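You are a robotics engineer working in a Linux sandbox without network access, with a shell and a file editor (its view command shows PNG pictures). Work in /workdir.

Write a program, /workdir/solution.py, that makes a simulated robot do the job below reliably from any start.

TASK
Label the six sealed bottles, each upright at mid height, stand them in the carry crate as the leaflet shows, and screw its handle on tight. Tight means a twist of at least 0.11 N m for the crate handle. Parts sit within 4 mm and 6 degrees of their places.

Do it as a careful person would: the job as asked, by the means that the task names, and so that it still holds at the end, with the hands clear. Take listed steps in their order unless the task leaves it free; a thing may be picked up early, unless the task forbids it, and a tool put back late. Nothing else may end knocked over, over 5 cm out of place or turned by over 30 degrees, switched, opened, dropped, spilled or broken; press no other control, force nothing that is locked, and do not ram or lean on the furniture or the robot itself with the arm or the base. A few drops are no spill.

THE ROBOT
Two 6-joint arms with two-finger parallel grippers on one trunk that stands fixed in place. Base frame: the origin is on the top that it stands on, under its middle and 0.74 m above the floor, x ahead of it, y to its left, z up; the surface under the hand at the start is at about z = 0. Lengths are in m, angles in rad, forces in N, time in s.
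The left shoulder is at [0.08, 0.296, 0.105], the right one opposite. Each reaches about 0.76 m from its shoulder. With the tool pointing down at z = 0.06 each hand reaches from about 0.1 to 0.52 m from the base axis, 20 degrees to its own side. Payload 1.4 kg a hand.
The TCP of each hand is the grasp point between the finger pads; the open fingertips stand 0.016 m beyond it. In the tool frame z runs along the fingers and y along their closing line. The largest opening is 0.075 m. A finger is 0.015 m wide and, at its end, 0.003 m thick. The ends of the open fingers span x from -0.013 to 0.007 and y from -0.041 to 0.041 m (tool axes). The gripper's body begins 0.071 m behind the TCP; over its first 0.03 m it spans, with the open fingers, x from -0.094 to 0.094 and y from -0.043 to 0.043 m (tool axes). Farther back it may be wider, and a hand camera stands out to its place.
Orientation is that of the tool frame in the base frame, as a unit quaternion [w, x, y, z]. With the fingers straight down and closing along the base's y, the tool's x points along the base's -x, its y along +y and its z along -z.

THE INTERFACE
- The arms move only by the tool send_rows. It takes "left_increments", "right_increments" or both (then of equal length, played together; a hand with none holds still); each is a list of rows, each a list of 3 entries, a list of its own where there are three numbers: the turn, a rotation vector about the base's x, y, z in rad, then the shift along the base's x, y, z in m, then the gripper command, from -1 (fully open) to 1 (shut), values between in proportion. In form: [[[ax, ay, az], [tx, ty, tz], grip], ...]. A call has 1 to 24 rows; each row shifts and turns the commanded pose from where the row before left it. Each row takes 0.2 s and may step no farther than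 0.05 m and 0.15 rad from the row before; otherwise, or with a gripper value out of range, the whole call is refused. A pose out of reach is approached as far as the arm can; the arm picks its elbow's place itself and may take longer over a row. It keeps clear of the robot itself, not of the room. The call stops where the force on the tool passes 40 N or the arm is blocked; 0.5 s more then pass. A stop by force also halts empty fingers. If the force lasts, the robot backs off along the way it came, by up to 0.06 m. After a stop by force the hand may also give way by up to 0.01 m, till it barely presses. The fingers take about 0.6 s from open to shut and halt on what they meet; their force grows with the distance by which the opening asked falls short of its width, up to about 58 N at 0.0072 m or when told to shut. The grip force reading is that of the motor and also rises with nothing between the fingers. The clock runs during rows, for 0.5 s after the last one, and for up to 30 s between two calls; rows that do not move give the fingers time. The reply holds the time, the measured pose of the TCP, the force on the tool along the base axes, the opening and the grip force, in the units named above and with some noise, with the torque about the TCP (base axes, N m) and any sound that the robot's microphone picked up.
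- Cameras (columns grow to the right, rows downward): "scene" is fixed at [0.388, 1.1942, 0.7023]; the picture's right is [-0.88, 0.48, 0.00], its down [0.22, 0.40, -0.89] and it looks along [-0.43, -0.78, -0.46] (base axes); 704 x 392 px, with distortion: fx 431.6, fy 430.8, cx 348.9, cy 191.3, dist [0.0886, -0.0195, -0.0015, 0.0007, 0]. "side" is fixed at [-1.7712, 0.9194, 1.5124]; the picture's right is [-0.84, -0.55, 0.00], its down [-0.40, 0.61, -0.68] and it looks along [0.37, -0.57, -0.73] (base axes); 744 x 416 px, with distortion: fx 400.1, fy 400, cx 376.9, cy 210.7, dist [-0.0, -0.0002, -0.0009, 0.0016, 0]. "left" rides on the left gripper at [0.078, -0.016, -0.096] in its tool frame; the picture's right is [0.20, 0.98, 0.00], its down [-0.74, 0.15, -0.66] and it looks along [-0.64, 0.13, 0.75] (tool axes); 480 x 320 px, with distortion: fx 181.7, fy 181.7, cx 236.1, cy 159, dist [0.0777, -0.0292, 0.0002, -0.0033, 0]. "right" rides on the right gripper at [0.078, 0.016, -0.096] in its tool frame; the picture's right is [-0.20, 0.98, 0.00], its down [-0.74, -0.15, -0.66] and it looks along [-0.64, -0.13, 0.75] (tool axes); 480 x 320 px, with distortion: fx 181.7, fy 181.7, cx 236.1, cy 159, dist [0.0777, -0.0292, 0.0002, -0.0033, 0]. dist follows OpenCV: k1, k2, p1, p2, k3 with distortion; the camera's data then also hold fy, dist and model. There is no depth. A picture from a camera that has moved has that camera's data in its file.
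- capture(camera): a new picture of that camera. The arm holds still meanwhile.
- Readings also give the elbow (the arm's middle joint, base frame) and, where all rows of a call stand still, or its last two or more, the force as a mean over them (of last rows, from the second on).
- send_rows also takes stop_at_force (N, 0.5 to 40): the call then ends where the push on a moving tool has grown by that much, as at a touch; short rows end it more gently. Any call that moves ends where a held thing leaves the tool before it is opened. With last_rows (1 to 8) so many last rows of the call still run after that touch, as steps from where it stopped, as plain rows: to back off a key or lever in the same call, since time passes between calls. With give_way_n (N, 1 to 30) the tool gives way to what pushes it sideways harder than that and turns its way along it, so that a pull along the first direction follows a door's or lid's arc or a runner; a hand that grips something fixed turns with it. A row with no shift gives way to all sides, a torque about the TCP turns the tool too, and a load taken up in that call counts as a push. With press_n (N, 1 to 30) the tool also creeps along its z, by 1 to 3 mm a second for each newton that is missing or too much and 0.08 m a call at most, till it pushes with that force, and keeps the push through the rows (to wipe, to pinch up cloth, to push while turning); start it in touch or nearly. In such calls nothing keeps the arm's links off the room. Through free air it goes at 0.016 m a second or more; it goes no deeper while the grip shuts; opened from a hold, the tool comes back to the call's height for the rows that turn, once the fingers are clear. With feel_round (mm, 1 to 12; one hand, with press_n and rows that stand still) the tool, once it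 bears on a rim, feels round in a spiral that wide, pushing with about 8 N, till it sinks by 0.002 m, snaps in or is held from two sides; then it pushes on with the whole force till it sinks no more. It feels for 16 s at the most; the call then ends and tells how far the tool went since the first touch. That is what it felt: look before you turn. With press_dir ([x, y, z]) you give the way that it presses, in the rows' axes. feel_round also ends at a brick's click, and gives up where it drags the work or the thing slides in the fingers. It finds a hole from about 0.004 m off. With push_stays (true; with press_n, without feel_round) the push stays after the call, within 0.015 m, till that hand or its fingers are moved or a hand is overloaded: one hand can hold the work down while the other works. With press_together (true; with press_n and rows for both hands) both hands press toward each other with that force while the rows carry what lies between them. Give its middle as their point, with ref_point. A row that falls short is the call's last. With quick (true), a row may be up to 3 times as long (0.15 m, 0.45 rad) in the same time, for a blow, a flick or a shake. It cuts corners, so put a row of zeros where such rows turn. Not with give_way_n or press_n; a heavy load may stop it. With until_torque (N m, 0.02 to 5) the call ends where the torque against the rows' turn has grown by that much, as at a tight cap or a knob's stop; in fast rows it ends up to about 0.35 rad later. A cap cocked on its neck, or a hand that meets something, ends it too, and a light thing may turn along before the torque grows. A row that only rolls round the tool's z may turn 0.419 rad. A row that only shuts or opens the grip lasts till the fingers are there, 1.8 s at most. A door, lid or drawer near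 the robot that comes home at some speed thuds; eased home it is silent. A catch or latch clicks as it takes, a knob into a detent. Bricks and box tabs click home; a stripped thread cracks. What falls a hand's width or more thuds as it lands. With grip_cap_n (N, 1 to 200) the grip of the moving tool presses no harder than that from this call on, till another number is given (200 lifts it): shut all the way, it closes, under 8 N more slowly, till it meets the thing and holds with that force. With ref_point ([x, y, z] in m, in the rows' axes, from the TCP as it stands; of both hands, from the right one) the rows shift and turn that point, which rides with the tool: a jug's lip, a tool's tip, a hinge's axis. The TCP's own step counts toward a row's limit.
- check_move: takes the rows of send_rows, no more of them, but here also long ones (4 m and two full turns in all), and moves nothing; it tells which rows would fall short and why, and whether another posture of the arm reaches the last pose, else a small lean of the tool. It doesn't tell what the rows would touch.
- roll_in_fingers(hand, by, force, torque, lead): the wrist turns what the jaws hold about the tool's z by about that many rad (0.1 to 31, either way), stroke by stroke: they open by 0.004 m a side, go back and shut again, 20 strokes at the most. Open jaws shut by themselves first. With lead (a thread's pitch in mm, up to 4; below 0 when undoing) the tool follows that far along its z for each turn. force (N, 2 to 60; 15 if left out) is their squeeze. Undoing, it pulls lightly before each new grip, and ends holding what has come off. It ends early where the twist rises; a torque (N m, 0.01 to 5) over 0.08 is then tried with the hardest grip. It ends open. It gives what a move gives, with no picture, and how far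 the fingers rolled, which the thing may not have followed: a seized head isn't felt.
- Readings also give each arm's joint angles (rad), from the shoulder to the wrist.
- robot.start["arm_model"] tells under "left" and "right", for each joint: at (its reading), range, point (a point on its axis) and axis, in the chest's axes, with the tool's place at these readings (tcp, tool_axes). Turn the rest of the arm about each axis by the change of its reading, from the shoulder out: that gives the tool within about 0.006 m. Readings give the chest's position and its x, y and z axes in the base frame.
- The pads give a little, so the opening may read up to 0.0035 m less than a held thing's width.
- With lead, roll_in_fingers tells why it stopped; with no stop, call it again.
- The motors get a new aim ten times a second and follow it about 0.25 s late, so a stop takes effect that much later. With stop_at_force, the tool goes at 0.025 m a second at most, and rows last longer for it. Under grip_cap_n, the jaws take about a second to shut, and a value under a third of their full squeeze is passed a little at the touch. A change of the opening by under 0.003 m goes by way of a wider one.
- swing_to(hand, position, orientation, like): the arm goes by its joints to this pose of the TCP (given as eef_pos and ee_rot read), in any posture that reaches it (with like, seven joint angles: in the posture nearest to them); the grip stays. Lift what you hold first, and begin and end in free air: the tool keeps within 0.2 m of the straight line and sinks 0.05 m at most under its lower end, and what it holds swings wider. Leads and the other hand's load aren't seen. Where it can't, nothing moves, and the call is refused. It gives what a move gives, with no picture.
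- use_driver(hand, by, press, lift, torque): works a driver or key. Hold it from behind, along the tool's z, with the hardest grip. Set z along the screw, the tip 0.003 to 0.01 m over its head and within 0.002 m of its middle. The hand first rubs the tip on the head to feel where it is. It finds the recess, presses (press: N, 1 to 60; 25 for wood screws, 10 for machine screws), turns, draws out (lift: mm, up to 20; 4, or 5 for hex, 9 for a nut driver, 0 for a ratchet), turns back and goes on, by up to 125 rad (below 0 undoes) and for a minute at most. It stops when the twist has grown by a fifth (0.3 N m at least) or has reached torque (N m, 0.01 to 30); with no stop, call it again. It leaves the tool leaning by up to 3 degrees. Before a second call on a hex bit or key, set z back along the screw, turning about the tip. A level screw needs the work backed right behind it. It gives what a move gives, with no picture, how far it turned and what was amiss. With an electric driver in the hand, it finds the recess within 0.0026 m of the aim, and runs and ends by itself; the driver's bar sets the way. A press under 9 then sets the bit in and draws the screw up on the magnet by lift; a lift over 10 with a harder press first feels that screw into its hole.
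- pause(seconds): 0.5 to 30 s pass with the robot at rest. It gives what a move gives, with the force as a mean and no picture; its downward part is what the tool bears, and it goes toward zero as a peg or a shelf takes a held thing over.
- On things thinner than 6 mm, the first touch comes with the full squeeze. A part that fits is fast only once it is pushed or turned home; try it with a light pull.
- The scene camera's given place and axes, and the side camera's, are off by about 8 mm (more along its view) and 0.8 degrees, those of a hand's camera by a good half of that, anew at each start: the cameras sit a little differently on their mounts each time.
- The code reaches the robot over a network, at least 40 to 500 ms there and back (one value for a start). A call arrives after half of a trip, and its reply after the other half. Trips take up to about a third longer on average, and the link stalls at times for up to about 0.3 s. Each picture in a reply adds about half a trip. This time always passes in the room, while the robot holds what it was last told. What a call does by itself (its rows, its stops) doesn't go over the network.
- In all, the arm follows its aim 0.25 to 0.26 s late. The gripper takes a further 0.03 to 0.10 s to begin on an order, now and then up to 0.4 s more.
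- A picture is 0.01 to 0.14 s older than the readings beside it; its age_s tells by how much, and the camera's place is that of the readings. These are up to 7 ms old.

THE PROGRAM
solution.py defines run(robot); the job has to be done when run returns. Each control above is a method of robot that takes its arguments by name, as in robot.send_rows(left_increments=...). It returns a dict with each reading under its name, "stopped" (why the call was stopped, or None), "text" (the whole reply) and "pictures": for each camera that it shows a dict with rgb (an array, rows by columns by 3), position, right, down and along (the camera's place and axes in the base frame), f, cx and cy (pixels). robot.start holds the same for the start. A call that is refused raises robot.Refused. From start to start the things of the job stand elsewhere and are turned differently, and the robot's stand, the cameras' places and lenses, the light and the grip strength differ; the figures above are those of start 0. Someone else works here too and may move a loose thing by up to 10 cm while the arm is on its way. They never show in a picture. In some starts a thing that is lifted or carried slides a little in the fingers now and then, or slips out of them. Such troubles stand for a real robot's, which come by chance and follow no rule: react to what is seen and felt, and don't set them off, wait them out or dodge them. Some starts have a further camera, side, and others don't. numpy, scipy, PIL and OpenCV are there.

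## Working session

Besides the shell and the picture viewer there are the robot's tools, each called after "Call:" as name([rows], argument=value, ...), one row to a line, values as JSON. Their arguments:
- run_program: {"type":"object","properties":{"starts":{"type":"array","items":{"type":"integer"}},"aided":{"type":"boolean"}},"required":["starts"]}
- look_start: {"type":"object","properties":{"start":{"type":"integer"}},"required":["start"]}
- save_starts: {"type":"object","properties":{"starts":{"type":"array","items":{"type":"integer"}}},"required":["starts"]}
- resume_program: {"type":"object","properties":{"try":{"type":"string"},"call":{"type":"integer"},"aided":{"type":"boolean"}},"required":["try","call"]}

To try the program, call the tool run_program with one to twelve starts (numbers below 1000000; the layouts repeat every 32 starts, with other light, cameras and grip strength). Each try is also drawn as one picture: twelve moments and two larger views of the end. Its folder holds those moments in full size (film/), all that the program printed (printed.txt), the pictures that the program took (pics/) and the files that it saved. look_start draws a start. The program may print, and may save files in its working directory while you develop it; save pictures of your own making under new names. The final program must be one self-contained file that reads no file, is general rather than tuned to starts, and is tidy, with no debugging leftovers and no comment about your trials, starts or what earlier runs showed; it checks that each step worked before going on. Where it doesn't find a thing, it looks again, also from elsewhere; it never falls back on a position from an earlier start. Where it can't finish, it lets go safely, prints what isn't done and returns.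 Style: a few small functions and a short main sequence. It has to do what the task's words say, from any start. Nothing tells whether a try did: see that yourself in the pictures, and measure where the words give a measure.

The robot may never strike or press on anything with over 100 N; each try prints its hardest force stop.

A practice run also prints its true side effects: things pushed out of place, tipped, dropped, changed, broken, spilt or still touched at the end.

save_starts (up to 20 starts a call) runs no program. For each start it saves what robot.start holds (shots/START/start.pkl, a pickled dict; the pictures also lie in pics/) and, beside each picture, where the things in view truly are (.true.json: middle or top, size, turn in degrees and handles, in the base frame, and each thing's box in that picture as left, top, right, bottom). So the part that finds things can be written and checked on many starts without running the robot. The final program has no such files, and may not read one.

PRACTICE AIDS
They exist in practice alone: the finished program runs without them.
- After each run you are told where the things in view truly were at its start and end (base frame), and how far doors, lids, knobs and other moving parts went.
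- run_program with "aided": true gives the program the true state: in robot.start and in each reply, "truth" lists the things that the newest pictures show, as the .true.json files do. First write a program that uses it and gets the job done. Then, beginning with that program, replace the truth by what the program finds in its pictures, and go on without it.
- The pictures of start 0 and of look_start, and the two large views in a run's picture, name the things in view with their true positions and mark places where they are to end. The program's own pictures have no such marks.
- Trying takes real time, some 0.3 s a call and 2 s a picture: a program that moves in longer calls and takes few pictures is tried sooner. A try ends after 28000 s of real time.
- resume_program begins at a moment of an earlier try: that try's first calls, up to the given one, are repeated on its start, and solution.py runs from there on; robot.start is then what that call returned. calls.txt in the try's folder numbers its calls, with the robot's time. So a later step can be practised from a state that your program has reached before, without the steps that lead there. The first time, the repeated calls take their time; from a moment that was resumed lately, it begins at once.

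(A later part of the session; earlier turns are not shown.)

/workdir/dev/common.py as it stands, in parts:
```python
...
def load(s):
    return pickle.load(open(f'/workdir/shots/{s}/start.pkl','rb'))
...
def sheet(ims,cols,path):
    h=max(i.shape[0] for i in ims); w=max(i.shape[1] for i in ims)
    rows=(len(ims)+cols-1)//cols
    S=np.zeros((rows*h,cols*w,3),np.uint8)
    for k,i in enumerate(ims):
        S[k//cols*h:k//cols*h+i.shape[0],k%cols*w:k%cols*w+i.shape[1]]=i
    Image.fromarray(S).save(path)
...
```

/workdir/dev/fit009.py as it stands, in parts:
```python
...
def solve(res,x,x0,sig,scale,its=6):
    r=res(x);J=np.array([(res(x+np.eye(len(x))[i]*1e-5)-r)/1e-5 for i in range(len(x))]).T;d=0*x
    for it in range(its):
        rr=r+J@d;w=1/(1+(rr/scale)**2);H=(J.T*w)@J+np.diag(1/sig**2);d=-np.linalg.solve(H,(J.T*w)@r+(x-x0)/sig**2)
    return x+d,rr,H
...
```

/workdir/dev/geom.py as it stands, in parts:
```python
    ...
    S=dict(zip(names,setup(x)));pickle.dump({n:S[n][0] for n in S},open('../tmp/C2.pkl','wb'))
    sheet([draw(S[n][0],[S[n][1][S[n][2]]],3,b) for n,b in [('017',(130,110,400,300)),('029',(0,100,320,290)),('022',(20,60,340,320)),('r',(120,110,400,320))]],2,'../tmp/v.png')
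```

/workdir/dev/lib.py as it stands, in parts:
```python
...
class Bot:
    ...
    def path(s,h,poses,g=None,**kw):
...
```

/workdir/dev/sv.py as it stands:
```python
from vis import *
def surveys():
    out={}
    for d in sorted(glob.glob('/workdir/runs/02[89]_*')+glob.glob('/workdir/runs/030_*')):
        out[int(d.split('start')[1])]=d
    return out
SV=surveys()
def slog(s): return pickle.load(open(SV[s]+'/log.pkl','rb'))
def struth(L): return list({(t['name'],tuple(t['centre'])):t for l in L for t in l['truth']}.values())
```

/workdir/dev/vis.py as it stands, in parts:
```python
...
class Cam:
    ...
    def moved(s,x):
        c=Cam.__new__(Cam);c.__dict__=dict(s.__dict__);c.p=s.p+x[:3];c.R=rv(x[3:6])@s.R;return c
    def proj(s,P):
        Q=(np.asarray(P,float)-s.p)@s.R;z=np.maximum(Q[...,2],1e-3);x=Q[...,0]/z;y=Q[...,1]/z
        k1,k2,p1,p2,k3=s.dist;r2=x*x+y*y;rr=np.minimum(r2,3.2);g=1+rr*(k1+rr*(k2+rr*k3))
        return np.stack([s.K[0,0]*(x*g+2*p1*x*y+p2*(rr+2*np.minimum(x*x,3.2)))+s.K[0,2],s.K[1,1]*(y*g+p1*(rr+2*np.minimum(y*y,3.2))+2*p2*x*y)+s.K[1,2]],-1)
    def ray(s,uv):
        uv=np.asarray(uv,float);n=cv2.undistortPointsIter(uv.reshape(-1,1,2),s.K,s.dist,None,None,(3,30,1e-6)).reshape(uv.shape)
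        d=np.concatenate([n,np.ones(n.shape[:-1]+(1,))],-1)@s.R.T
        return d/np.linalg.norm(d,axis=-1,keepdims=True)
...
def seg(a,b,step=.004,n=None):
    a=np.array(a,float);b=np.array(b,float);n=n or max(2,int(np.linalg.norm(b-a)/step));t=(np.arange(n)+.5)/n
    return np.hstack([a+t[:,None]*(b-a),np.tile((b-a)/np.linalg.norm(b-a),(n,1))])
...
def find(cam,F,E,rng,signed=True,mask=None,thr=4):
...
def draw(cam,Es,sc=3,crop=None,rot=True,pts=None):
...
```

View /workdir/tmp/v.png

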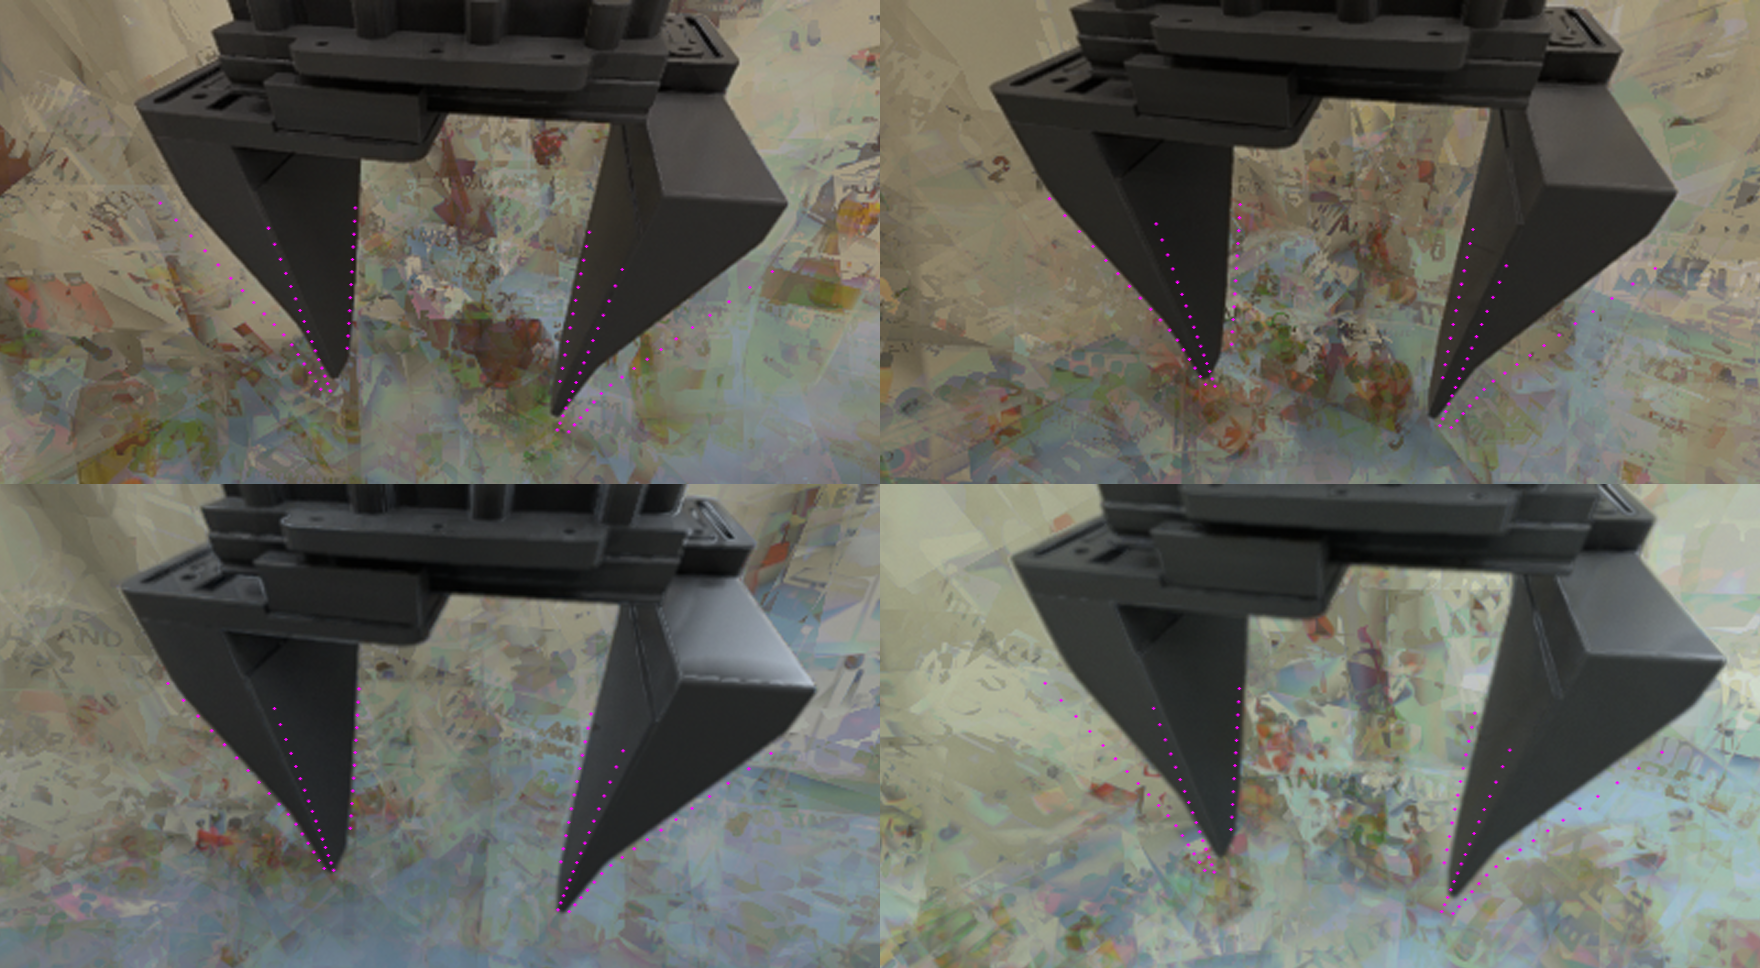

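```bash
cd /workdir/dev; cat > outline_fit.py <<'E'
from sv import *
from geom import findc
from scipy.optimize import least_squares
P0=np.array([.078,-.0162,-.0966]);U,_,V=np.linalg.svd(np.array([[.2025,.9793,0],[-.7385,.1527,-.6567],[-.6431,.1331,.7542]]).T);R0_=U@V
def medcam(s):
    L=slog(s);m=np.median([l['pic']['rgb'] for l in L],0).astype(np.uint8);c=Cam(L[0]['pic'],m);c.p=P0.copy();c.R=R0_.copy();c.F=cv2.GaussianBlur(m.astype(np.float32).mean(2),(0,0),.6);return c
C={s:medcam(s) for s in SV}
c=C[52]
def px(u,v): return np.array([479-(40+(u+.5)/2.2-.5),319-((v-484+.5)/2.2-.5)])
def hit(u,ax,val):
    d=c.ray(px(*u));return c.p+d*(val-c.p[ax])/d[ax]
g=.0375
spec=[((122,590),0,.007),((128,615),0,.007),((168,680),0,.007),((295,830),0,.007),((329,872),0,.007),((336,873),1,g),((347,850),1,g),((353,760),1,g),((357,650),1,g),
 ((455,592),2,-.074),((620,604),2,-.074),
 ((620,612),1,-g),((598,690),1,-g),((582,780),1,-g),((560,905),1,-g),((566,911),0,.007),((600,868),0,.007),((785,740),0,.007),((815,688),0,.007),((750,577),0,.007)]
Vx=np.array([hit(u,a,v) for u,a,v in spec]);print((Vx*1000).round(1))
S=[(0,1),(1,2),(2,3),(3,4),(5,6),(6,7),(7,8),(9,10),(11,12),(12,13),(13,14),(15,16),(16,17),(17,18),(18,19)]
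N=[2,6,14,5,2,8,10,12,6,8,10,5,14,5,8]
def edges(Vx): return np.vstack([seg(Vx[a]*.93+.07*Vx[b],Vx[b]*.93+.07*Vx[a],n=n) for (a,b),n in zip(S,N)])
E=edges(Vx);X={}
G=np.stack(np.meshgrid(*[np.arange(-.014,.0141,.001)]*3),-1).reshape(-1,3)
for s,c in C.items():
    u=c.proj(E[:,:3]);t=c.proj(E[:,:3]+1e-4*E[:,3:])-u;t/=np.linalg.norm(t,axis=1,keepdims=True);n=np.c_[-t[:,1],t[:,0]]
    U=c.proj(E[None,:,:3]-G[:,None]);F=np.log(c.F+10)
    f=lambda U:cv2.remap(F,U.astype(np.float32),None,1,borderMode=1)
    sc=np.clip(f(U+2*n)-f(U-2*n),-.5,.5).mean(1);k=np.argmax(abs(sc));X[s]=np.r_[G[k],0,0,0];print(s,G[k],sc[k].round(2),end=' | ')
sign=np.sign(sc[k]);ids=list(C)
for rng in(5,3,2,1.5):
    E=edges(Vx);M=[find(C[s].moved(X[s]),-sign*C[s].F,E,rng,True,None,3) for s in ids]
    def res(x):
        V=x[:Vx.size].reshape(-1,3);Y=x[Vx.size:].reshape(-1,6);E=edges(V)
        r=[((C[s].moved(y).proj(E[:,:3])-e)*n).sum(1)[ok] for s,y,(e,n,ok) in zip(ids,Y,M)]
        r=np.concatenate(r);r=r/np.sqrt(1+(r/(rng*.3))**2)/.3
        pr=[(Y/np.r_[[.004]*3,[.006]*3]).ravel(),Y.mean(0)[3:]/.0003,((V-V00)/.004).ravel()]
        pr.append([(V[i,1]-sg*g)/.0001 for i,sg in[(5,1),(6,1),(7,1),(8,1),(11,-1),(12,-1),(13,-1),(14,-1)]]+[(V[i,0]-.007)/.0005 for i in(2,3,4,15,16,17)]+[(V[i,2]-.015)/.0005 for i in(4,15)])
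        pr.append(np.concatenate([(V[a]-V[b]*[1,-1,1])/.0005 for a,b in[(2,17),(3,16),(4,15)]]))
        return np.concatenate([r]+pr)
    if rng==5: V00=Vx.copy()
    x=np.r_[Vx.ravel(),np.array([X[s] for s in ids]).ravel()]
    for it in range(4):
        r=res(x);J=np.array([(res(x+1e-6*e)-r)/1e-6 for e in np.eye(len(x))]).T;x=x-np.linalg.lstsq(J,r,rcond=None)[0]
    Vx=x[:Vx.size].reshape(-1,3);Y=x[Vx.size:].reshape(-1,6);X=dict(zip(ids,Y));print('\n',rng,np.median(abs(r))*.3,sum(m[2].sum() for m in M),Y.mean(0)*1000,Y.std(0)*1000)
print((Vx*1000).round(1).tolist())
pickle.dump((Vx,S,X),open('../tmp/outline.pkl','wb'))
sheet([draw(C[s].moved(X[s]),[edges(Vx)],2.2,(40,0,440,220)) for s in(32,45,52,63)],2,'../tmp/v.png')
E
time python outline_fit.py
```

```text
[[  7.   60.1 -68.4]
 [  7.   61.8 -64. ]
 [  7.   61.  -51. ]
 [  7.   45.8  -5.4]
 [  7.   39.6  14.6]
 [  6.4  37.5  15.4]
 [ -3.9  37.5  15.3]
 [-23.   37.5 -10.3]
 [-41.6  37.5 -38.8]
 [ 10.1  -3.3 -74. ]
 [ 10.8 -27.3 -74. ]
 [-46.8 -37.5 -52.7]
 [-42.6 -37.5 -33. ]
 [-22.8 -37.5 -14.6]
 [  4.6 -37.5  14. ]
 [  7.  -39.1  13. ]
 [  7.  -42.8 -10.3]
 [  7.  -61.4 -52.8]
 [  7.  -60.1 -62.3]
 [  7.  -43.4 -76.7]]
32 [ 0.006 -0.002 -0.002] 0.46 | 34 [ 0.004 -0.001 -0.001] 0.44 | 35 [ 0.009 -0.001 -0.003] 0.42 | 36 [-0.001 -0.     0.004] 0.43 | 37 [-0.005  0.004 -0.   ] 0.43 | 38 [-0.001  0.001  0.004] 0.42 | 39 [0.005 0.006 0.008] 0.41 | 40 [-0.003  0.002  0.005] 0.41 | 41 [-0.    -0.001  0.003] 0.45 | 42 [ 0.002 -0.002 -0.005] 0.42 | 43 [-0.    -0.005  0.003] 0.45 | 45 [ 0.003 -0.003  0.001] 0.47 | 46 [-0.002 -0.001  0.008] 0.43 | 47 [ 0.01   0.005 -0.004] 0.45 | 48 [ 0.005  0.003 -0.006] 0.45 | 49 [ 0.011  0.005 -0.006] 0.46 | 50 [ 0.01   0.003 -0.007] 0.46 | 51 [ 0.004  0.005 -0.003] 0.44 | 52 [ 0.001 -0.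    -0.   ] 0.43 | 53 [-0.003 -0.     0.008] 0.42 | 54 [ 0.006  0.003 -0.009] 0.44 | 55 [ 0.009  0.003 -0.002] 0.43 | 56 [ 0.002  0.003 -0.003] 0.43 | 57 [ 0.002 -0.    -0.004] 0.45 | 58 [ 0.001  0.006 -0.   ] 0.41 | 59 [ 0.008  0.001 -0.004] 0.45 | 60 [ 0.005  0.001 -0.002] 0.46 | 61 [-0.001  0.007  0.003] 0.42 | 62 [ 0.004  0.005 -0.003] 0.46 | 63 [0.005 0.002 0.002] 0.44 | 70 [ 0.007  0.003 -0.003] 0.46 | 72 [ 0.006  0.001 -0.004] 0.47 | 76 [0.001 0.005 0.004] 0.42 | 
 5 0.14806705232508355 3546 [ 0.7192  2.0194  1.2894 -0.116   0.0084 -0.0598] [3.9834 2.9238 4.7446 3.3246 5.9221 4.8969]

 3 0.09788386977997074 3084 [ 0.443   2.4002  2.642  -0.1854  0.0037  0.1194] [3.9953 3.022  4.6941 3.9145 4.8491 5.1769]

 2 0.08327300419528556 3067 [ 0.5697  2.4367  2.901  -0.1714  0.0002  0.1318] [3.9986 2.9578 4.6655 3.7922 4.6164 5.4265]

 1.5 0.07439476319222112 3023 [ 0.7217  2.3732  2.9703 -0.1654  0.0043  0.1349] [3.9967 3.0091 4.6794 3.6325 4.726  4.5355]
[[7.7, 58.9, -68.6], [7.2, 59.3, -62.1], [7.9, 58.7, -47.8], [7.5, 43.9, -11.2], [7.4, 39.3, 15.0], [6.4, 37.5, 15.5], [-4.0, 37.5, 15.8], [-17.6, 37.5, 0.4], [-44.0, 37.5, -37.4], [2.5, -3.2, -68.6], [2.7, -27.2, -68.6], [-54.0, -37.6, -47.9], [-44.6, -37.5, -30.2], [-43.7, -37.4, -23.4], [11.0, -37.5, -2.5], [6.7, -38.2, 14.9], [6.9, -42.7, -11.2], [6.7, -60.6, -53.4], [7.3, -54.3, -63.6], [3.2, -42.9, -73.5]]
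real	0m39.945s
user	0m37.617s
sys	0m5.447s
```

View /workdir/tmp/v.png

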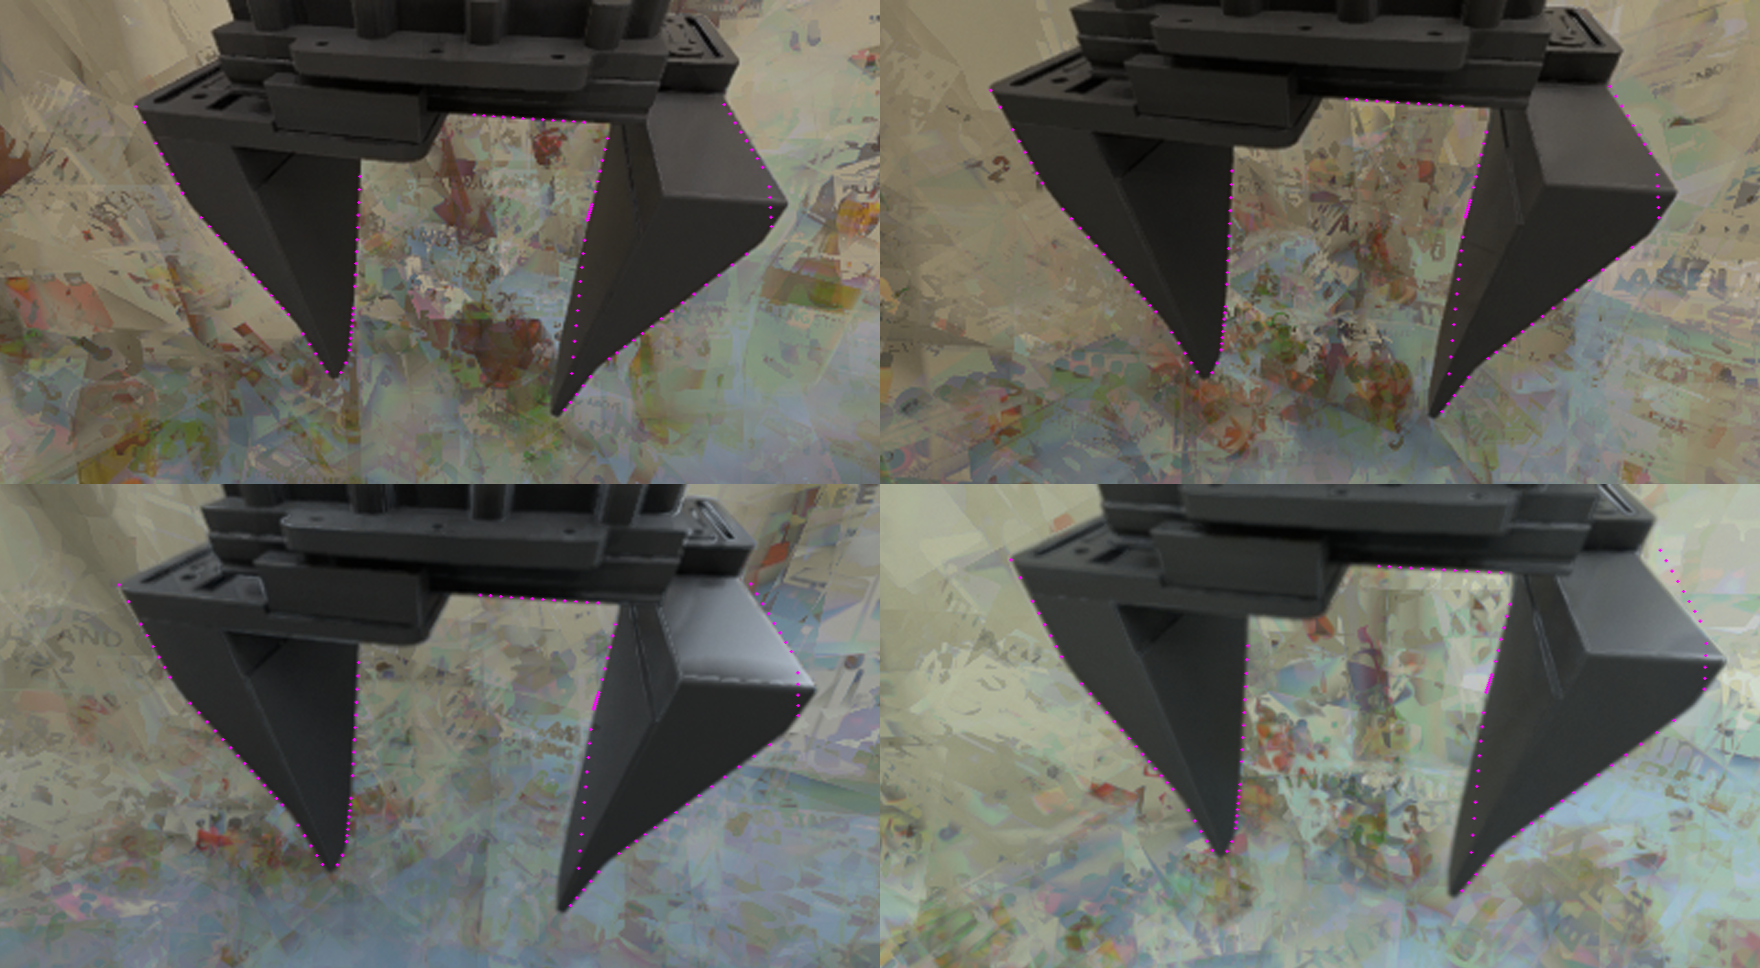

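```bash
cd /workdir/dev; cat > outline_fit2.py <<'E'
from sv import *
P0=np.array([.078,-.0162,-.0966]);U,_,V=np.linalg.svd(np.array([[.2025,.9793,0],[-.7385,.1527,-.6567],[-.6431,.1331,.7542]]).T);R0_=U@V
def medcam(s):
    L=slog(s);m=np.median([l['pic']['rgb'] for l in L],0).astype(np.uint8);c=Cam(L[0]['pic'],m);c.p=P0.copy();c.R=R0_.copy();c.F=cv2.GaussianBlur(m.astype(np.float32).mean(2),(0,0),.6);return c
C={s:medcam(s) for s in SV};ids=list(C);X=pickle.load(open('../tmp/outline.pkl','rb'))[2];g=.0375
p0=np.array([7,21.5,7,5.8,7,1.3,-4,15.8,-17.6,-44,-68.6,7.5,21.5,7.5,21.6,2.6])*.001
sp=np.array([1,3,1,3,.3,3,3,.3,3,3,3,3,3,3,3,3])*.001
def verts(p):
    F=np.array([[p[0],p[1]+g,-.050],[p[2],p[3]+g,-.011],[p[4],p[5]+g,.015],[p[6],g,p[7]],[p[8],g,0],[p[9],g,-.037]])
    return F,np.array([[p[11],p[12]+g,-.068],[p[13],p[14]+g,-.055]]),np.array([[p[15],-.004,p[10]],[p[15],-.026,p[10]]])
def edges(p):
    F,A,B=verts(p);sg=lambda a,b,n:seg(a*.9+.1*b,b*.9+.1*a,n=n);m=np.array([1,-1,1]);E=[sg(A[0],A[1],4),sg(B[0],B[1],12)]
    for a,b,n in[(0,1,14),(1,2,8),(3,4,8),(4,5,12)]: E+=[sg(F[a],F[b],n),sg(F[b]*m,F[a]*m,n)]
    return np.vstack(E)
import sys
ref=pickle.load(open('../tmp/ba_mount.pkl','rb')) if len(sys.argv)>1 else None
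p=p0.copy()
for rng in(6,5,3,2,1.5):
    E=edges(p);M=[find(C[s].moved(X[s]),-C[s].F,E,rng,True,None,3) for s in ids]
    def res(x):
        p=x[:len(p0)];Y=x[len(p0):].reshape(-1,6);E=edges(p)
        r=np.concatenate([((C[s].moved(y).proj(E[:,:3])-e)*n).sum(1)[ok] for s,y,(e,n,ok) in zip(ids,Y,M)]);res.r=r;r=r/np.sqrt(1+(r/(rng*.3))**2)/.5
        pr=[(Y/np.r_[[.004]*3,[.005]*3]).ravel(),Y.mean(0)[3:]/.0003,(p-p0)/sp]
        if ref: pr+=[(y-ref[s])/np.r_[[.002]*3,[.004]*3] for s,y in zip(ids,Y) if s in ref]
        return np.concatenate([r]+pr)
    x=np.r_[p,np.array([X[s] for s in ids]).ravel()]
    for it in range(3):
        r=res(x);J=np.array([(res(x+1e-6*e)-r)/1e-6 for e in np.eye(len(x))]).T;x=x-np.linalg.lstsq(J,r,rcond=None)[0]
    p=x[:len(p0)];Y=x[len(p0):].reshape(-1,6);X=dict(zip(ids,Y));print(rng,np.median(abs(res.r)),sum(m[2].sum() for m in M)/len(M),len(E),Y.mean(0)*1000,Y.std(0)*1000)
print([(v*1000).round(1).tolist() for v in verts(p)])
pickle.dump((p,X),open('../tmp/outline2.pkl','wb'))
sheet([draw(C[s].moved(X[s]),[edges(p)],2,(80,20,420,210)) for s in(32,45,52,63)],2,'../tmp/v.png')
E
time python outline_fit2.py
```

```text
6 0.15057925012269568 97.15151515151516 100 [ 1.2105  1.3665  2.1644  1.9531  0.0476 -1.4511] [4.0395 2.87   4.8358 3.9275 3.9351 2.098 ]
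5 0.09494262966076895 99.27272727272727 100 [ 1.4132  1.366   2.2713  1.9202  0.0502 -1.3828] [4.0295 2.8672 4.8635 3.8013 3.9925 2.004 ]
3 0.08523382493535117 97.93939393939394 100 [ 1.4699  1.3467  2.242   1.3095  0.0467 -0.9541] [4.0401 2.8277 4.8536 3.7509 3.8996 1.8693]
2 0.07938521147772462 95.12121212121212 100 [ 1.6376  1.3002  2.0187  0.6695  0.0427 -0.497 ] [4.0653 2.8315 4.8634 3.6192 3.795  1.7648]
1.5 0.07474463006678755 91.75757575757575 100 [ 1.7931  1.254   1.7927  0.324   0.0413 -0.2415] [4.0759 2.8544 4.8443 3.4967 3.5554 1.592 ]
[[[7.6, 59.8, -50.0], [7.1, 44.1, -11.0], [6.8, 39.7, 15.0], [-6.8, 37.5, 15.8], [-19.6, 37.5, 0.0], [-45.1, 37.5, -37.0]], [[6.9, 59.7, -68.0], [6.9, 59.6, -55.0]], [[0.6, -4.0, -68.8], [0.6, -26.0, -68.8]]]
real	0m17.750s
user	0m19.562s
sys	0m0.360s
```

```bash
mkdir -p /workdir/src; cd /workdir/src; cat > a_base.py <<'E'
"""Label six bottles, stand them in the carry crate and screw its handle on.

The left arm does the job and looks with its own camera. Poses are 4 x 4
matrices in the base frame; lengths are in m and angles in rad.
"""
from itertools import combinations

import cv2
import numpy as np
from scipy.spatial.transform import Rotation

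DEG = np.pi / 180
MM = 0.001


class Setback(Exception):
    """A step did not work; the table has to be looked at again."""


# ---------------------------------------------------------------- geometry

def turn(axis, angle):
    """Rotation about x, y or z (0, 1, 2) as a pose; angle may be an array."""
    j, k = (axis + 1) % 3, (axis + 2) % 3
    T = np.zeros(np.shape(angle) + (4, 4))
    T[..., axis, axis] = T[..., 3, 3] = 1
    T[..., j, j] = T[..., k, k] = np.cos(angle)
    T[..., k, j], T[..., j, k] = np.sin(angle), -np.sin(angle)
    return T


def shift(x=0.0, y=0.0, z=0.0):
    T = np.eye(4)
    T[:3, 3] = x, y, z
    return T


def twist(v):
    """Pose from a shift and a rotation vector."""
    T = shift(*v[:3])
    T[:3, :3] = cv2.Rodrigues(np.array(v[3:6], float))[0]
    return T


def inv(T):
    return np.linalg.inv(T)


def apply(T, points):
    return np.asarray(points) @ T[:3, :3].T + T[:3, 3]


def unit(v):
    return v / (np.linalg.norm(v, axis=-1, keepdims=True) + 1e-12)


def wrap(angle):
    return (angle + np.pi) % (2 * np.pi) - np.pi


def heading(v):
    return np.arctan2(v[1], v[0])


def on_table(x, y, yaw=0.0):
    return shift(x, y) @ turn(2, yaw)


def step_between(A, B):
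    """Shift and rotation vector, along the base's axes, that take A to B."""
    return B[:3, 3] - A[:3, 3], Rotation.from_matrix(B[:3, :3] @ A[:3, :3].T).as_rotvec()


def least_squares(residuals, x, prior, sigma, scale, rounds=6):
    """One linearised, outlier-proof step of a fit that is tied to a prior."""
    r = residuals(x)
    J = np.array([(residuals(x + 1e-5 * e) - r) / 1e-5 for e in np.eye(len(x))]).T
    d, tie = np.zeros(len(x)), 1 / np.asarray(sigma) ** 2
    for _ in range(rounds):
        weighted = J.T / (1 + ((r + J @ d) / scale) ** 2)
        d = -np.linalg.solve(weighted @ J + np.diag(tie), weighted @ r + (x - prior) * tie)
    return x + d, r + J @ d


# -------------------------------------------------------------- kinematics

SIDE = {"left": 1, "right": -1}
BASE = np.array([0.06, 0.3])
Q_LOW = np.array([-2.583, -1.536, 0.35, -1.536, 0.035, -2.059])
Q_HIGH = np.array([3.019, 2.059, 3.054, 1.536, 3.107, 2.059])
UPPER, FORE, CRANK, WRIST = 0.264, 0.245, 0.06, 0.074
TCP = shift(0.044, 0, 0.1663)


def link_frames(q, side=1):
    """Frames of upper arm, forearm, wrist and tool; q may hold many postures."""
    q = np.moveaxis(np.asarray(q, float), -1, 0)
    upper = shift(BASE[0], BASE[1] * side, 0.105) @ turn(2, -side * q[0]) @ shift(0.02) @ turn(1, q[1])
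    fore = upper @ shift(z=UPPER) @ turn(1, q[2])
    wrist = fore @ shift(-CRANK, 0, FORE) @ turn(1, q[3])
    hand = wrist @ shift(z=WRIST) @ turn(0, -side * q[4]) @ turn(1, q[5]) @ turn(0, side * np.pi / 2)
    return upper, fore, wrist, hand @ TCP


def fk(q, side=1):
    return link_frames(q, side)[-1]


def ik(T, side=1):
    """Joint angles for a tool pose; NaN where the arm is too short."""
    centre = T[:3, 3] - T[:3, :3] @ TCP[:3, 3] - [BASE[0], BASE[1] * side, 0.105]
    M = turn(2, -heading(centre)) @ T @ turn(0, -side * np.pi / 2)
    lean = np.arctan2(-side * M[0, 1], -side * M[2, 1])
    x = np.hypot(*centre[:2]) - 0.02 - WRIST * np.sin(lean)
    z = centre[2] - WRIST * np.cos(lean)
    fore = np.hypot(CRANK, FORE)
    c = (x * x + z * z - UPPER ** 2 - fore ** 2) / (2 * UPPER * fore)
    bend = np.arccos(c) if abs(c) <= 1 else np.nan
    q2 = np.arctan2(x, z) - np.arctan2(fore * np.sin(bend), UPPER + fore * c)
    q3 = bend + np.arctan2(CRANK, FORE)
    return np.array([-side * heading(centre), q2, q3, wrap(lean - q2 - q3),
                     np.arccos(np.clip(M[1, 1], -1, 1)), np.arctan2(-side * M[1, 0], side * M[1, 2])])


def joint_room(q):
    """Angle left to the nearest joint limit; below zero when out of reach."""
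    return np.nan_to_num(np.minimum(q - Q_LOW, Q_HIGH - q), nan=-1.0).min(-1)


def tool_pose(point, yaw, pitch=0.0, roll=0.0):
    """Fingers down, facing along yaw, then swung forward by pitch and rolled."""
    return shift(*point) @ turn(2, yaw) @ turn(1, np.pi - pitch) @ turn(2, roll)


def bearing(point):
    return heading(point[:2] - BASE)


def reach(point):
    return np.linalg.norm(point[:2] - BASE)


def polar(angle, radius, z):
    return np.array([*(BASE + radius * np.array([np.cos(angle), np.sin(angle)])), z])
E
cd ../dev; cat > ba.py <<'E'
import sys;sys.path.insert(0,'/workdir/src')
from sv import slog,struth,SV,Cam,pickle
from a_base import *
import time
np.set_printoptions(precision=2,suppress=True,linewidth=170)
MOUNT=np.eye(4);U,_,V=np.linalg.svd(np.array([[.2025,.9793,0],[-.7385,.1527,-.6567],[-.6431,.1331,.7542]]).T);MOUNT[:3,:3]=U@V;MOUNT[:3,3]=[.078,-.0162,-.0966]
def prep(s):
    L=slog(s);C=[Cam(l['pic']) for l in L];m=np.median([c.rgb.max(2) for c in C],0)
    sd=np.median([abs(c.rgb.mean(2)-np.median([c.rgb.mean(2) for c in C],0)) for c in C],0)
    mask=np.zeros((320,480),np.uint8);cv2.fillPoly(mask,[np.array([(191,110),(160,135),(70,200),(60,260),(60,320),(400,320),(410,260),(375,200),(300,125),(275,135),(275,235),(185,240),(205,130)])],1)
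    sift=cv2.SIFT_create(contrastThreshold=.015);Q=[];F=[]
    for c in C:
        T=np.eye(4);T[:3,:3]=c.R;T[:3,3]=c.p;Q.append(ik(T@inv(MOUNT)))
        k,d=sift.detectAndCompute(cv2.cvtColor(c.rgb,cv2.COLOR_RGB2GRAY),1-mask);F.append((c.ray(np.array([p.pt for p in k]))@c.R,d))
    I=[];A=[];B=[]
    for i,j in combinations(range(len(C)),2):
        if C[i].R[:,2]@C[j].R[:,2]<0: continue
        for a,b in cv2.BFMatcher().knnMatch(F[i][1],F[j][1],k=2):
            if a.distance<.75*b.distance: I.append((i,j));A.append(F[i][0][a.queryIdx]);B.append(F[j][0][a.trainIdx])
    return L,np.array(Q),np.array(I),np.array(A),np.array(B)
def bundle(Q,I,A,B,m0,ms,dev=.004):
    n=len(Q)
    def poses(x): return fk(Q+x[:6]+x[12:].reshape(n,6))@shift(*x[6:9])@MOUNT@inv(shift(*0*x[:3]))@twist(np.r_[0,0,0,MOUNT[:3,:3].T@x[9:12]])
    def res(x):
        T=poses(x);a=np.einsum('nij,nj->ni',T[I[:,0],:3,:3],A);b=np.einsum('nij,nj->ni',T[I[:,1],:3,:3],B);t=T[I[:,1],:3,3]-T[I[:,0],:3,3]
        ta,tb=np.cross(t,a),np.cross(t,b);return 180*(a*tb).sum(1)/np.sqrt((ta**2).sum(1)+(tb**2).sum(1))
    x0=np.r_[np.zeros(6),m0,np.zeros(6*n)];x=x0.copy()
    for sc in(6,3,1.5,.8,.5,.4):
        sig=np.r_[1e-4,[.03]*4,.06,ms,[dev*(.2 if sc>2 else 1)]*(6*n)]*2
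        x,r=least_squares(res,x,x0,sig,sc)
    return x,r,poses(x)
if __name__=='__main__':
    X=pickle.load(open('../tmp/outline2.pkl','rb'))[1];out={};D=[]
    for s in SV:
        t=time.time();L,Q,I,A,B=prep(s);t1=time.time()
        x,r,T=bundle(Q,I,A,B,np.zeros(6),[.006]*3+[.008]*3);out[s]=x[6:12];D.append(x[6:12]-X[s])
        print(s,len(I),(abs(r)<.7).sum(),np.degrees(x[:6]),x[6:12]*1000,D[-1]*1000,(x[12:].reshape(-1,6).std(0)*1000).round(1),'%.1f %.1f'%(t1-t,time.time()-t1))
    print(np.mean(D,0)*1000,np.std(D,0)*1000,np.mean(list(out.values()),0)*1000)
E
time python ba.py
```

```text
32 2454 1098 [-0.   -0.23  1.14  1.18  0.32 -1.13] [ 0.71 -3.97 -2.16 -8.89 14.32  1.18] [-3.77 -1.63 -1.42 -7.03  9.49  1.16] [1.5 2.5 1.6 1.9 2.1 1.1] 2.6 0.9
34 2334 1068 [-0.    6.32 -3.97 -1.46  1.32  1.88] [ 9.51 -4.74  0.49 12.28 -2.94  0.19] [ 7.12 -2.9  -2.09 15.97  2.93 -1.38] [4.  3.  2.3 4.  3.6 5.3] 2.6 0.9
35 2567 1293 [-0.    2.15 -2.06 -0.09 -1.98  1.52] [ 5.8  -0.65 -2.55 14.12  4.1  -0.46] [-1.26  0.55 -2.13  5.93  4.23  2.68] [2.2 2.3 2.1 2.1 2.1 2. ] 3.2 1.2
36 2735 1353 [-0.    2.93 -0.45 -0.53  0.71 -1.59] [ 2.63 -3.84 -5.47 -1.67 -5.06  1.29] [  5.22  -3.12 -11.93   1.18  -3.6    0.38] [2.1 1.4 1.2 2.5 1.8 2.5] 3.3 1.1
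37 2646 1135 [-0.    1.63 -1.68 -1.09 -1.15  0.29] [  1.11  -2.49 -10.96  -1.21  -7.08   0.45] [  7.32  -6.48 -13.17  -2.63  -6.47   0.78] [4.9 2.8 1.4 3.7 3.3 4.3] 3.5 1.1
38 2144 828 [-0.    4.39 -4.29 -3.07  0.02  3.15] [ 12.93  -3.58  -7.09   6.84 -20.14  -0.53] [ 15.18  -3.65 -13.69   6.91 -19.67   0.51] [3.2 3.  3.4 3.4 3.7 4.1] 3.1 1.1
39 2509 1241 [-0.   -1.23  0.75 -2.1   1.2  -2.87] [  0.8    2.27  -3.54 -12.34   3.61   0.41] [ -1.59  -3.53 -15.05 -16.42  -1.3    2.81] [2.6 3.1 2.5 2.7 2.8 2.1] 3.2 0.9
40 2234 795 [-0.    5.85 -3.32 -2.45 -0.16 -0.34] [ 12.45   1.43  -4.92  29.39 -29.6   -0.4 ] [ 16.81  -0.61 -13.07  25.51 -23.01   1.34] [4.3 3.5 4.7 5.  4.2 2.7] 3.5 0.9
41 2140 788 [0.   0.17 1.97 2.25 1.31 4.49] [-2.34 -0.57 -1.    5.31  2.15 -1.21] [-0.37  0.96 -6.21  3.27 -1.78 -0.7 ] [1.6 1.9 2.3 2.3 1.6 2.1] 3.3 1.1
42 2967 1409 [ 0.    4.08 -1.54  0.3  -0.6   0.46] [ 3.38 -4.32 -4.09 11.57 -1.43  0.71] [ 2.68 -1.74 -1.12  6.82  2.81  2.23] [3.7 2.9 2.  3.1 2.6 3. ] 3.3 1.2
43 3376 1882 [ 0.    2.94 -0.22 -1.32 -1.5  -5.74] [  0.1  -12.06 -13.32  -8.75   1.95   4.43] [  1.84  -6.46 -19.12  -9.     2.22   3.13] [2.5 3.6 3.2 3.2 2.  3.1] 3.6 1.2
45 3320 1566 [ 0.    1.64 -0.94 -1.4  -6.21 -2.8 ] [  8.72 -10.09 -12.93  -5.18  -7.96   2.79] [  6.52  -6.61 -15.88  -6.78  -6.35   3.48] [4.4 3.8 2.3 2.5 3.2 4.6] 3.8 1.1
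46 3344 1898 [-0.    4.58 -2.18 -0.74  0.88  1.98] [ 1.73 -2.56 -5.83 14.89 -5.95 -0.06] [  5.53  -1.68 -16.41  13.85  -8.32  -3.28] [1.9 2.2 2.  3.2 2.4 2.7] 3.5 1.2
47 2922 1543 [-0.    1.15  0.51  0.12  0.16 -0.35] [  6.64   0.39 -13.94  -7.22   3.51  -0.21] [ -1.51  -4.19 -12.61 -10.37   5.54   2.2 ] [2.3 1.7 2.  2.3 1.8 2.5] 3.4 1.1
48 2661 1392 [-0.    3.94 -1.27 -0.19 -0.97  0.37] [  8.45   0.37 -14.1   10.25  -0.62  -0.43] [ 4.42 -2.19 -9.15  7.85 -1.9   1.24] [2.5 2.1 1.4 3.2 3.  2. ] 3.3 0.9
49 2634 1182 [-0.   -1.37  1.2   0.07 -0.36  3.14] [  6.3    3.5   -2.68 -14.75   9.68  -1.9 ] [ -2.44  -0.49   1.75 -10.24   4.16  -1.67] [2.1 2.  2.2 2.8 2.6 2.3] 2.8 1.0
50 2620 1525 [-0.   -1.49  0.33  2.62 -1.34  1.11] [-0.47  5.31  9.57 -5.08  3.87 -1.48] [-9.46  2.62 14.17 -7.86  7.71 -2.6 ] [2.7 3.5 3.3 3.7 3.1 2.8] 2.7 0.8
51 2739 1358 [ 0.   -1.8   1.9   1.36 -1.16 -1.21] [-4.66  4.36 -2.47 -6.71  0.75 -0.41] [-7.35 -0.42 -1.84 -8.86  6.78 -0.29] [2.  2.4 2.8 2.8 2.6 2.2] 3.2 0.8
52 3459 1928 [ 0.    3.72 -0.96 -0.76 -2.05 -2.62] [ 3.49 -3.19 -6.34  0.04 -5.83  1.43] [ 3.21 -2.76 -8.49 -1.04 -1.38 -0.6 ] [1.7 2.  3.9 4.1 2.5 2.7] 3.1 1.1
53 2641 1268 [-0.    5.73 -2.64  0.2  -0.41  2.85] [  7.96  -2.04   0.21  19.37 -16.46  -0.65] [ 13.11  -1.46 -11.34  15.21 -15.63   1.18] [2.7 4.3 3.4 3.4 4.  2.5] 3.0 0.8
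54 2682 1176 [ 0.    0.83 -0.26  0.89 -1.92 -1.64] [  4.17   0.66 -10.06  -1.33  15.87   0.27] [-1.23 -1.62 -2.6   0.95 14.58 -0.8 ] [3.1 3.4 3.6 2.9 2.4 2.9] 2.8 0.8
55 2229 1060 [ 0.   -3.12  2.99  2.7  -2.53 -2.86] [  2.89   4.25   7.52 -13.87  14.91  -0.12] [ -3.57   1.87   7.14 -15.45   9.31   2.45] [3.2 2.8 3.  3.9 3.6 2.9] 2.7 0.7
56 3264 1866 [-0.    1.56 -1.54 -3.07  0.68 -1.67] [  1.99  -0.62  -9.81 -10.08   7.77   0.58] [ 1.06 -2.53 -7.32 -3.73  2.71 -2.29] [2.  2.7 3.5 2.6 2.3 3.1] 2.9 0.9
57 3476 1933 [ 0.    2.93 -1.61 -0.83 -0.72  1.6 ] [  0.54  -2.29 -17.53   4.38   0.46   0.01] [ -0.57  -2.03 -15.69   3.48   2.09  -0.45] [3.4 3.4 3.3 4.3 2.9 2.6] 3.2 1.0
58 3084 1491 [-0.    4.35 -0.69 -0.18 -1.42  1.48] [ 5.37  1.17 -4.8   3.48 -0.89 -0.86] [ 6.52 -4.52 -6.92  3.15 -2.57  0.81] [2.4 3.1 4.  3.5 2.4 3.2] 3.3 0.9
59 2618 1189 [ 0.    3.76 -1.46  0.06 -2.59  2.43] [15.26 -4.77 -9.03  4.79 -2.34 -0.14] [ 8.89 -5.17 -7.23  2.6  -3.05  1.14] [1.8 2.1 1.5 3.3 3.3 2.3] 3.1 0.9
60 2551 1249 [0.   0.75 0.29 3.61 0.12 2.37] [ 2.36  1.52  1.37  4.58 -3.79 -1.11] [-1.71  1.29  0.75  4.16  0.2  -1.34] [1.8 2.6 2.5 2.  2.  1.9] 3.0 0.8
61 2424 1119 [ 0.    0.08  0.41 -0.59 -2.24 -3.25] [ -3.16   4.12  -0.65 -14.22   0.15   0.2 ] [-0.65 -1.69 -6.49 -4.93 -0.2  -2.11] [1.5 1.3 1.3 1.3 2.3 2.1] 2.8 0.9
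62 2846 1357 [ 0.    4.09 -0.69 -0.63 -1.12  0.56] [  9.32  -0.42 -11.87  -0.61  -4.18  -0.37] [  6.95  -4.98 -11.29   1.18  -1.56  -0.4 ] [2.5 2.4 1.9 3.5 3.5 2.6] 3.6 1.5
63 3074 1571 [ 0.   -0.88  1.12  2.98  3.13  1.61] [-3.65  1.5   2.77 -4.95 19.21 -0.72] [-6.39 -0.48 -2.07 -6.2  12.88 -0.71] [3.2 2.6 2.4 3.  2.8 2.9] 4.0 1.5
70 2810 1334 [ 0.    1.38 -2.45 -2.18 -0.42  3.1 ] [ 4.68  1.64 -3.91  1.78 -0.48 -1.45] [-0.84 -0.82 -3.05  0.2  -0.54 -0.09] [1.3 1.3 1.1 1.9 1.7 1.3] 3.5 1.3
72 2732 1333 [-0.    2.56 -1.84 -1.1  -1.11 -0.29] [  2.48  -2.13 -17.25  -4.19   6.57   0.52] [ -2.09  -2.62 -14.86   1.41   5.89  -0.16] [2.8 2.9 2.9 3.4 3.  2.6] 3.7 1.2
76 2070 940 [-0.   -1.16  0.84  1.42  2.7  -1.81] [ -7.76  -4.55 -22.83 -25.86  11.3    1.78] [ -6.99  -8.68 -29.91 -23.64   7.9    3.03] [3.5 5.  3.4 4.6 3.9 2.9] 3.3 1.0
[ 1.84 -2.36 -7.83 -0.44  0.12  0.35] [6.21 2.55 8.21 9.93 8.18 1.77] [ 3.63 -1.1  -6.04 -0.12  0.17  0.11]
real	2m20.488s
user	3m15.933s
sys	0m8.895s
```

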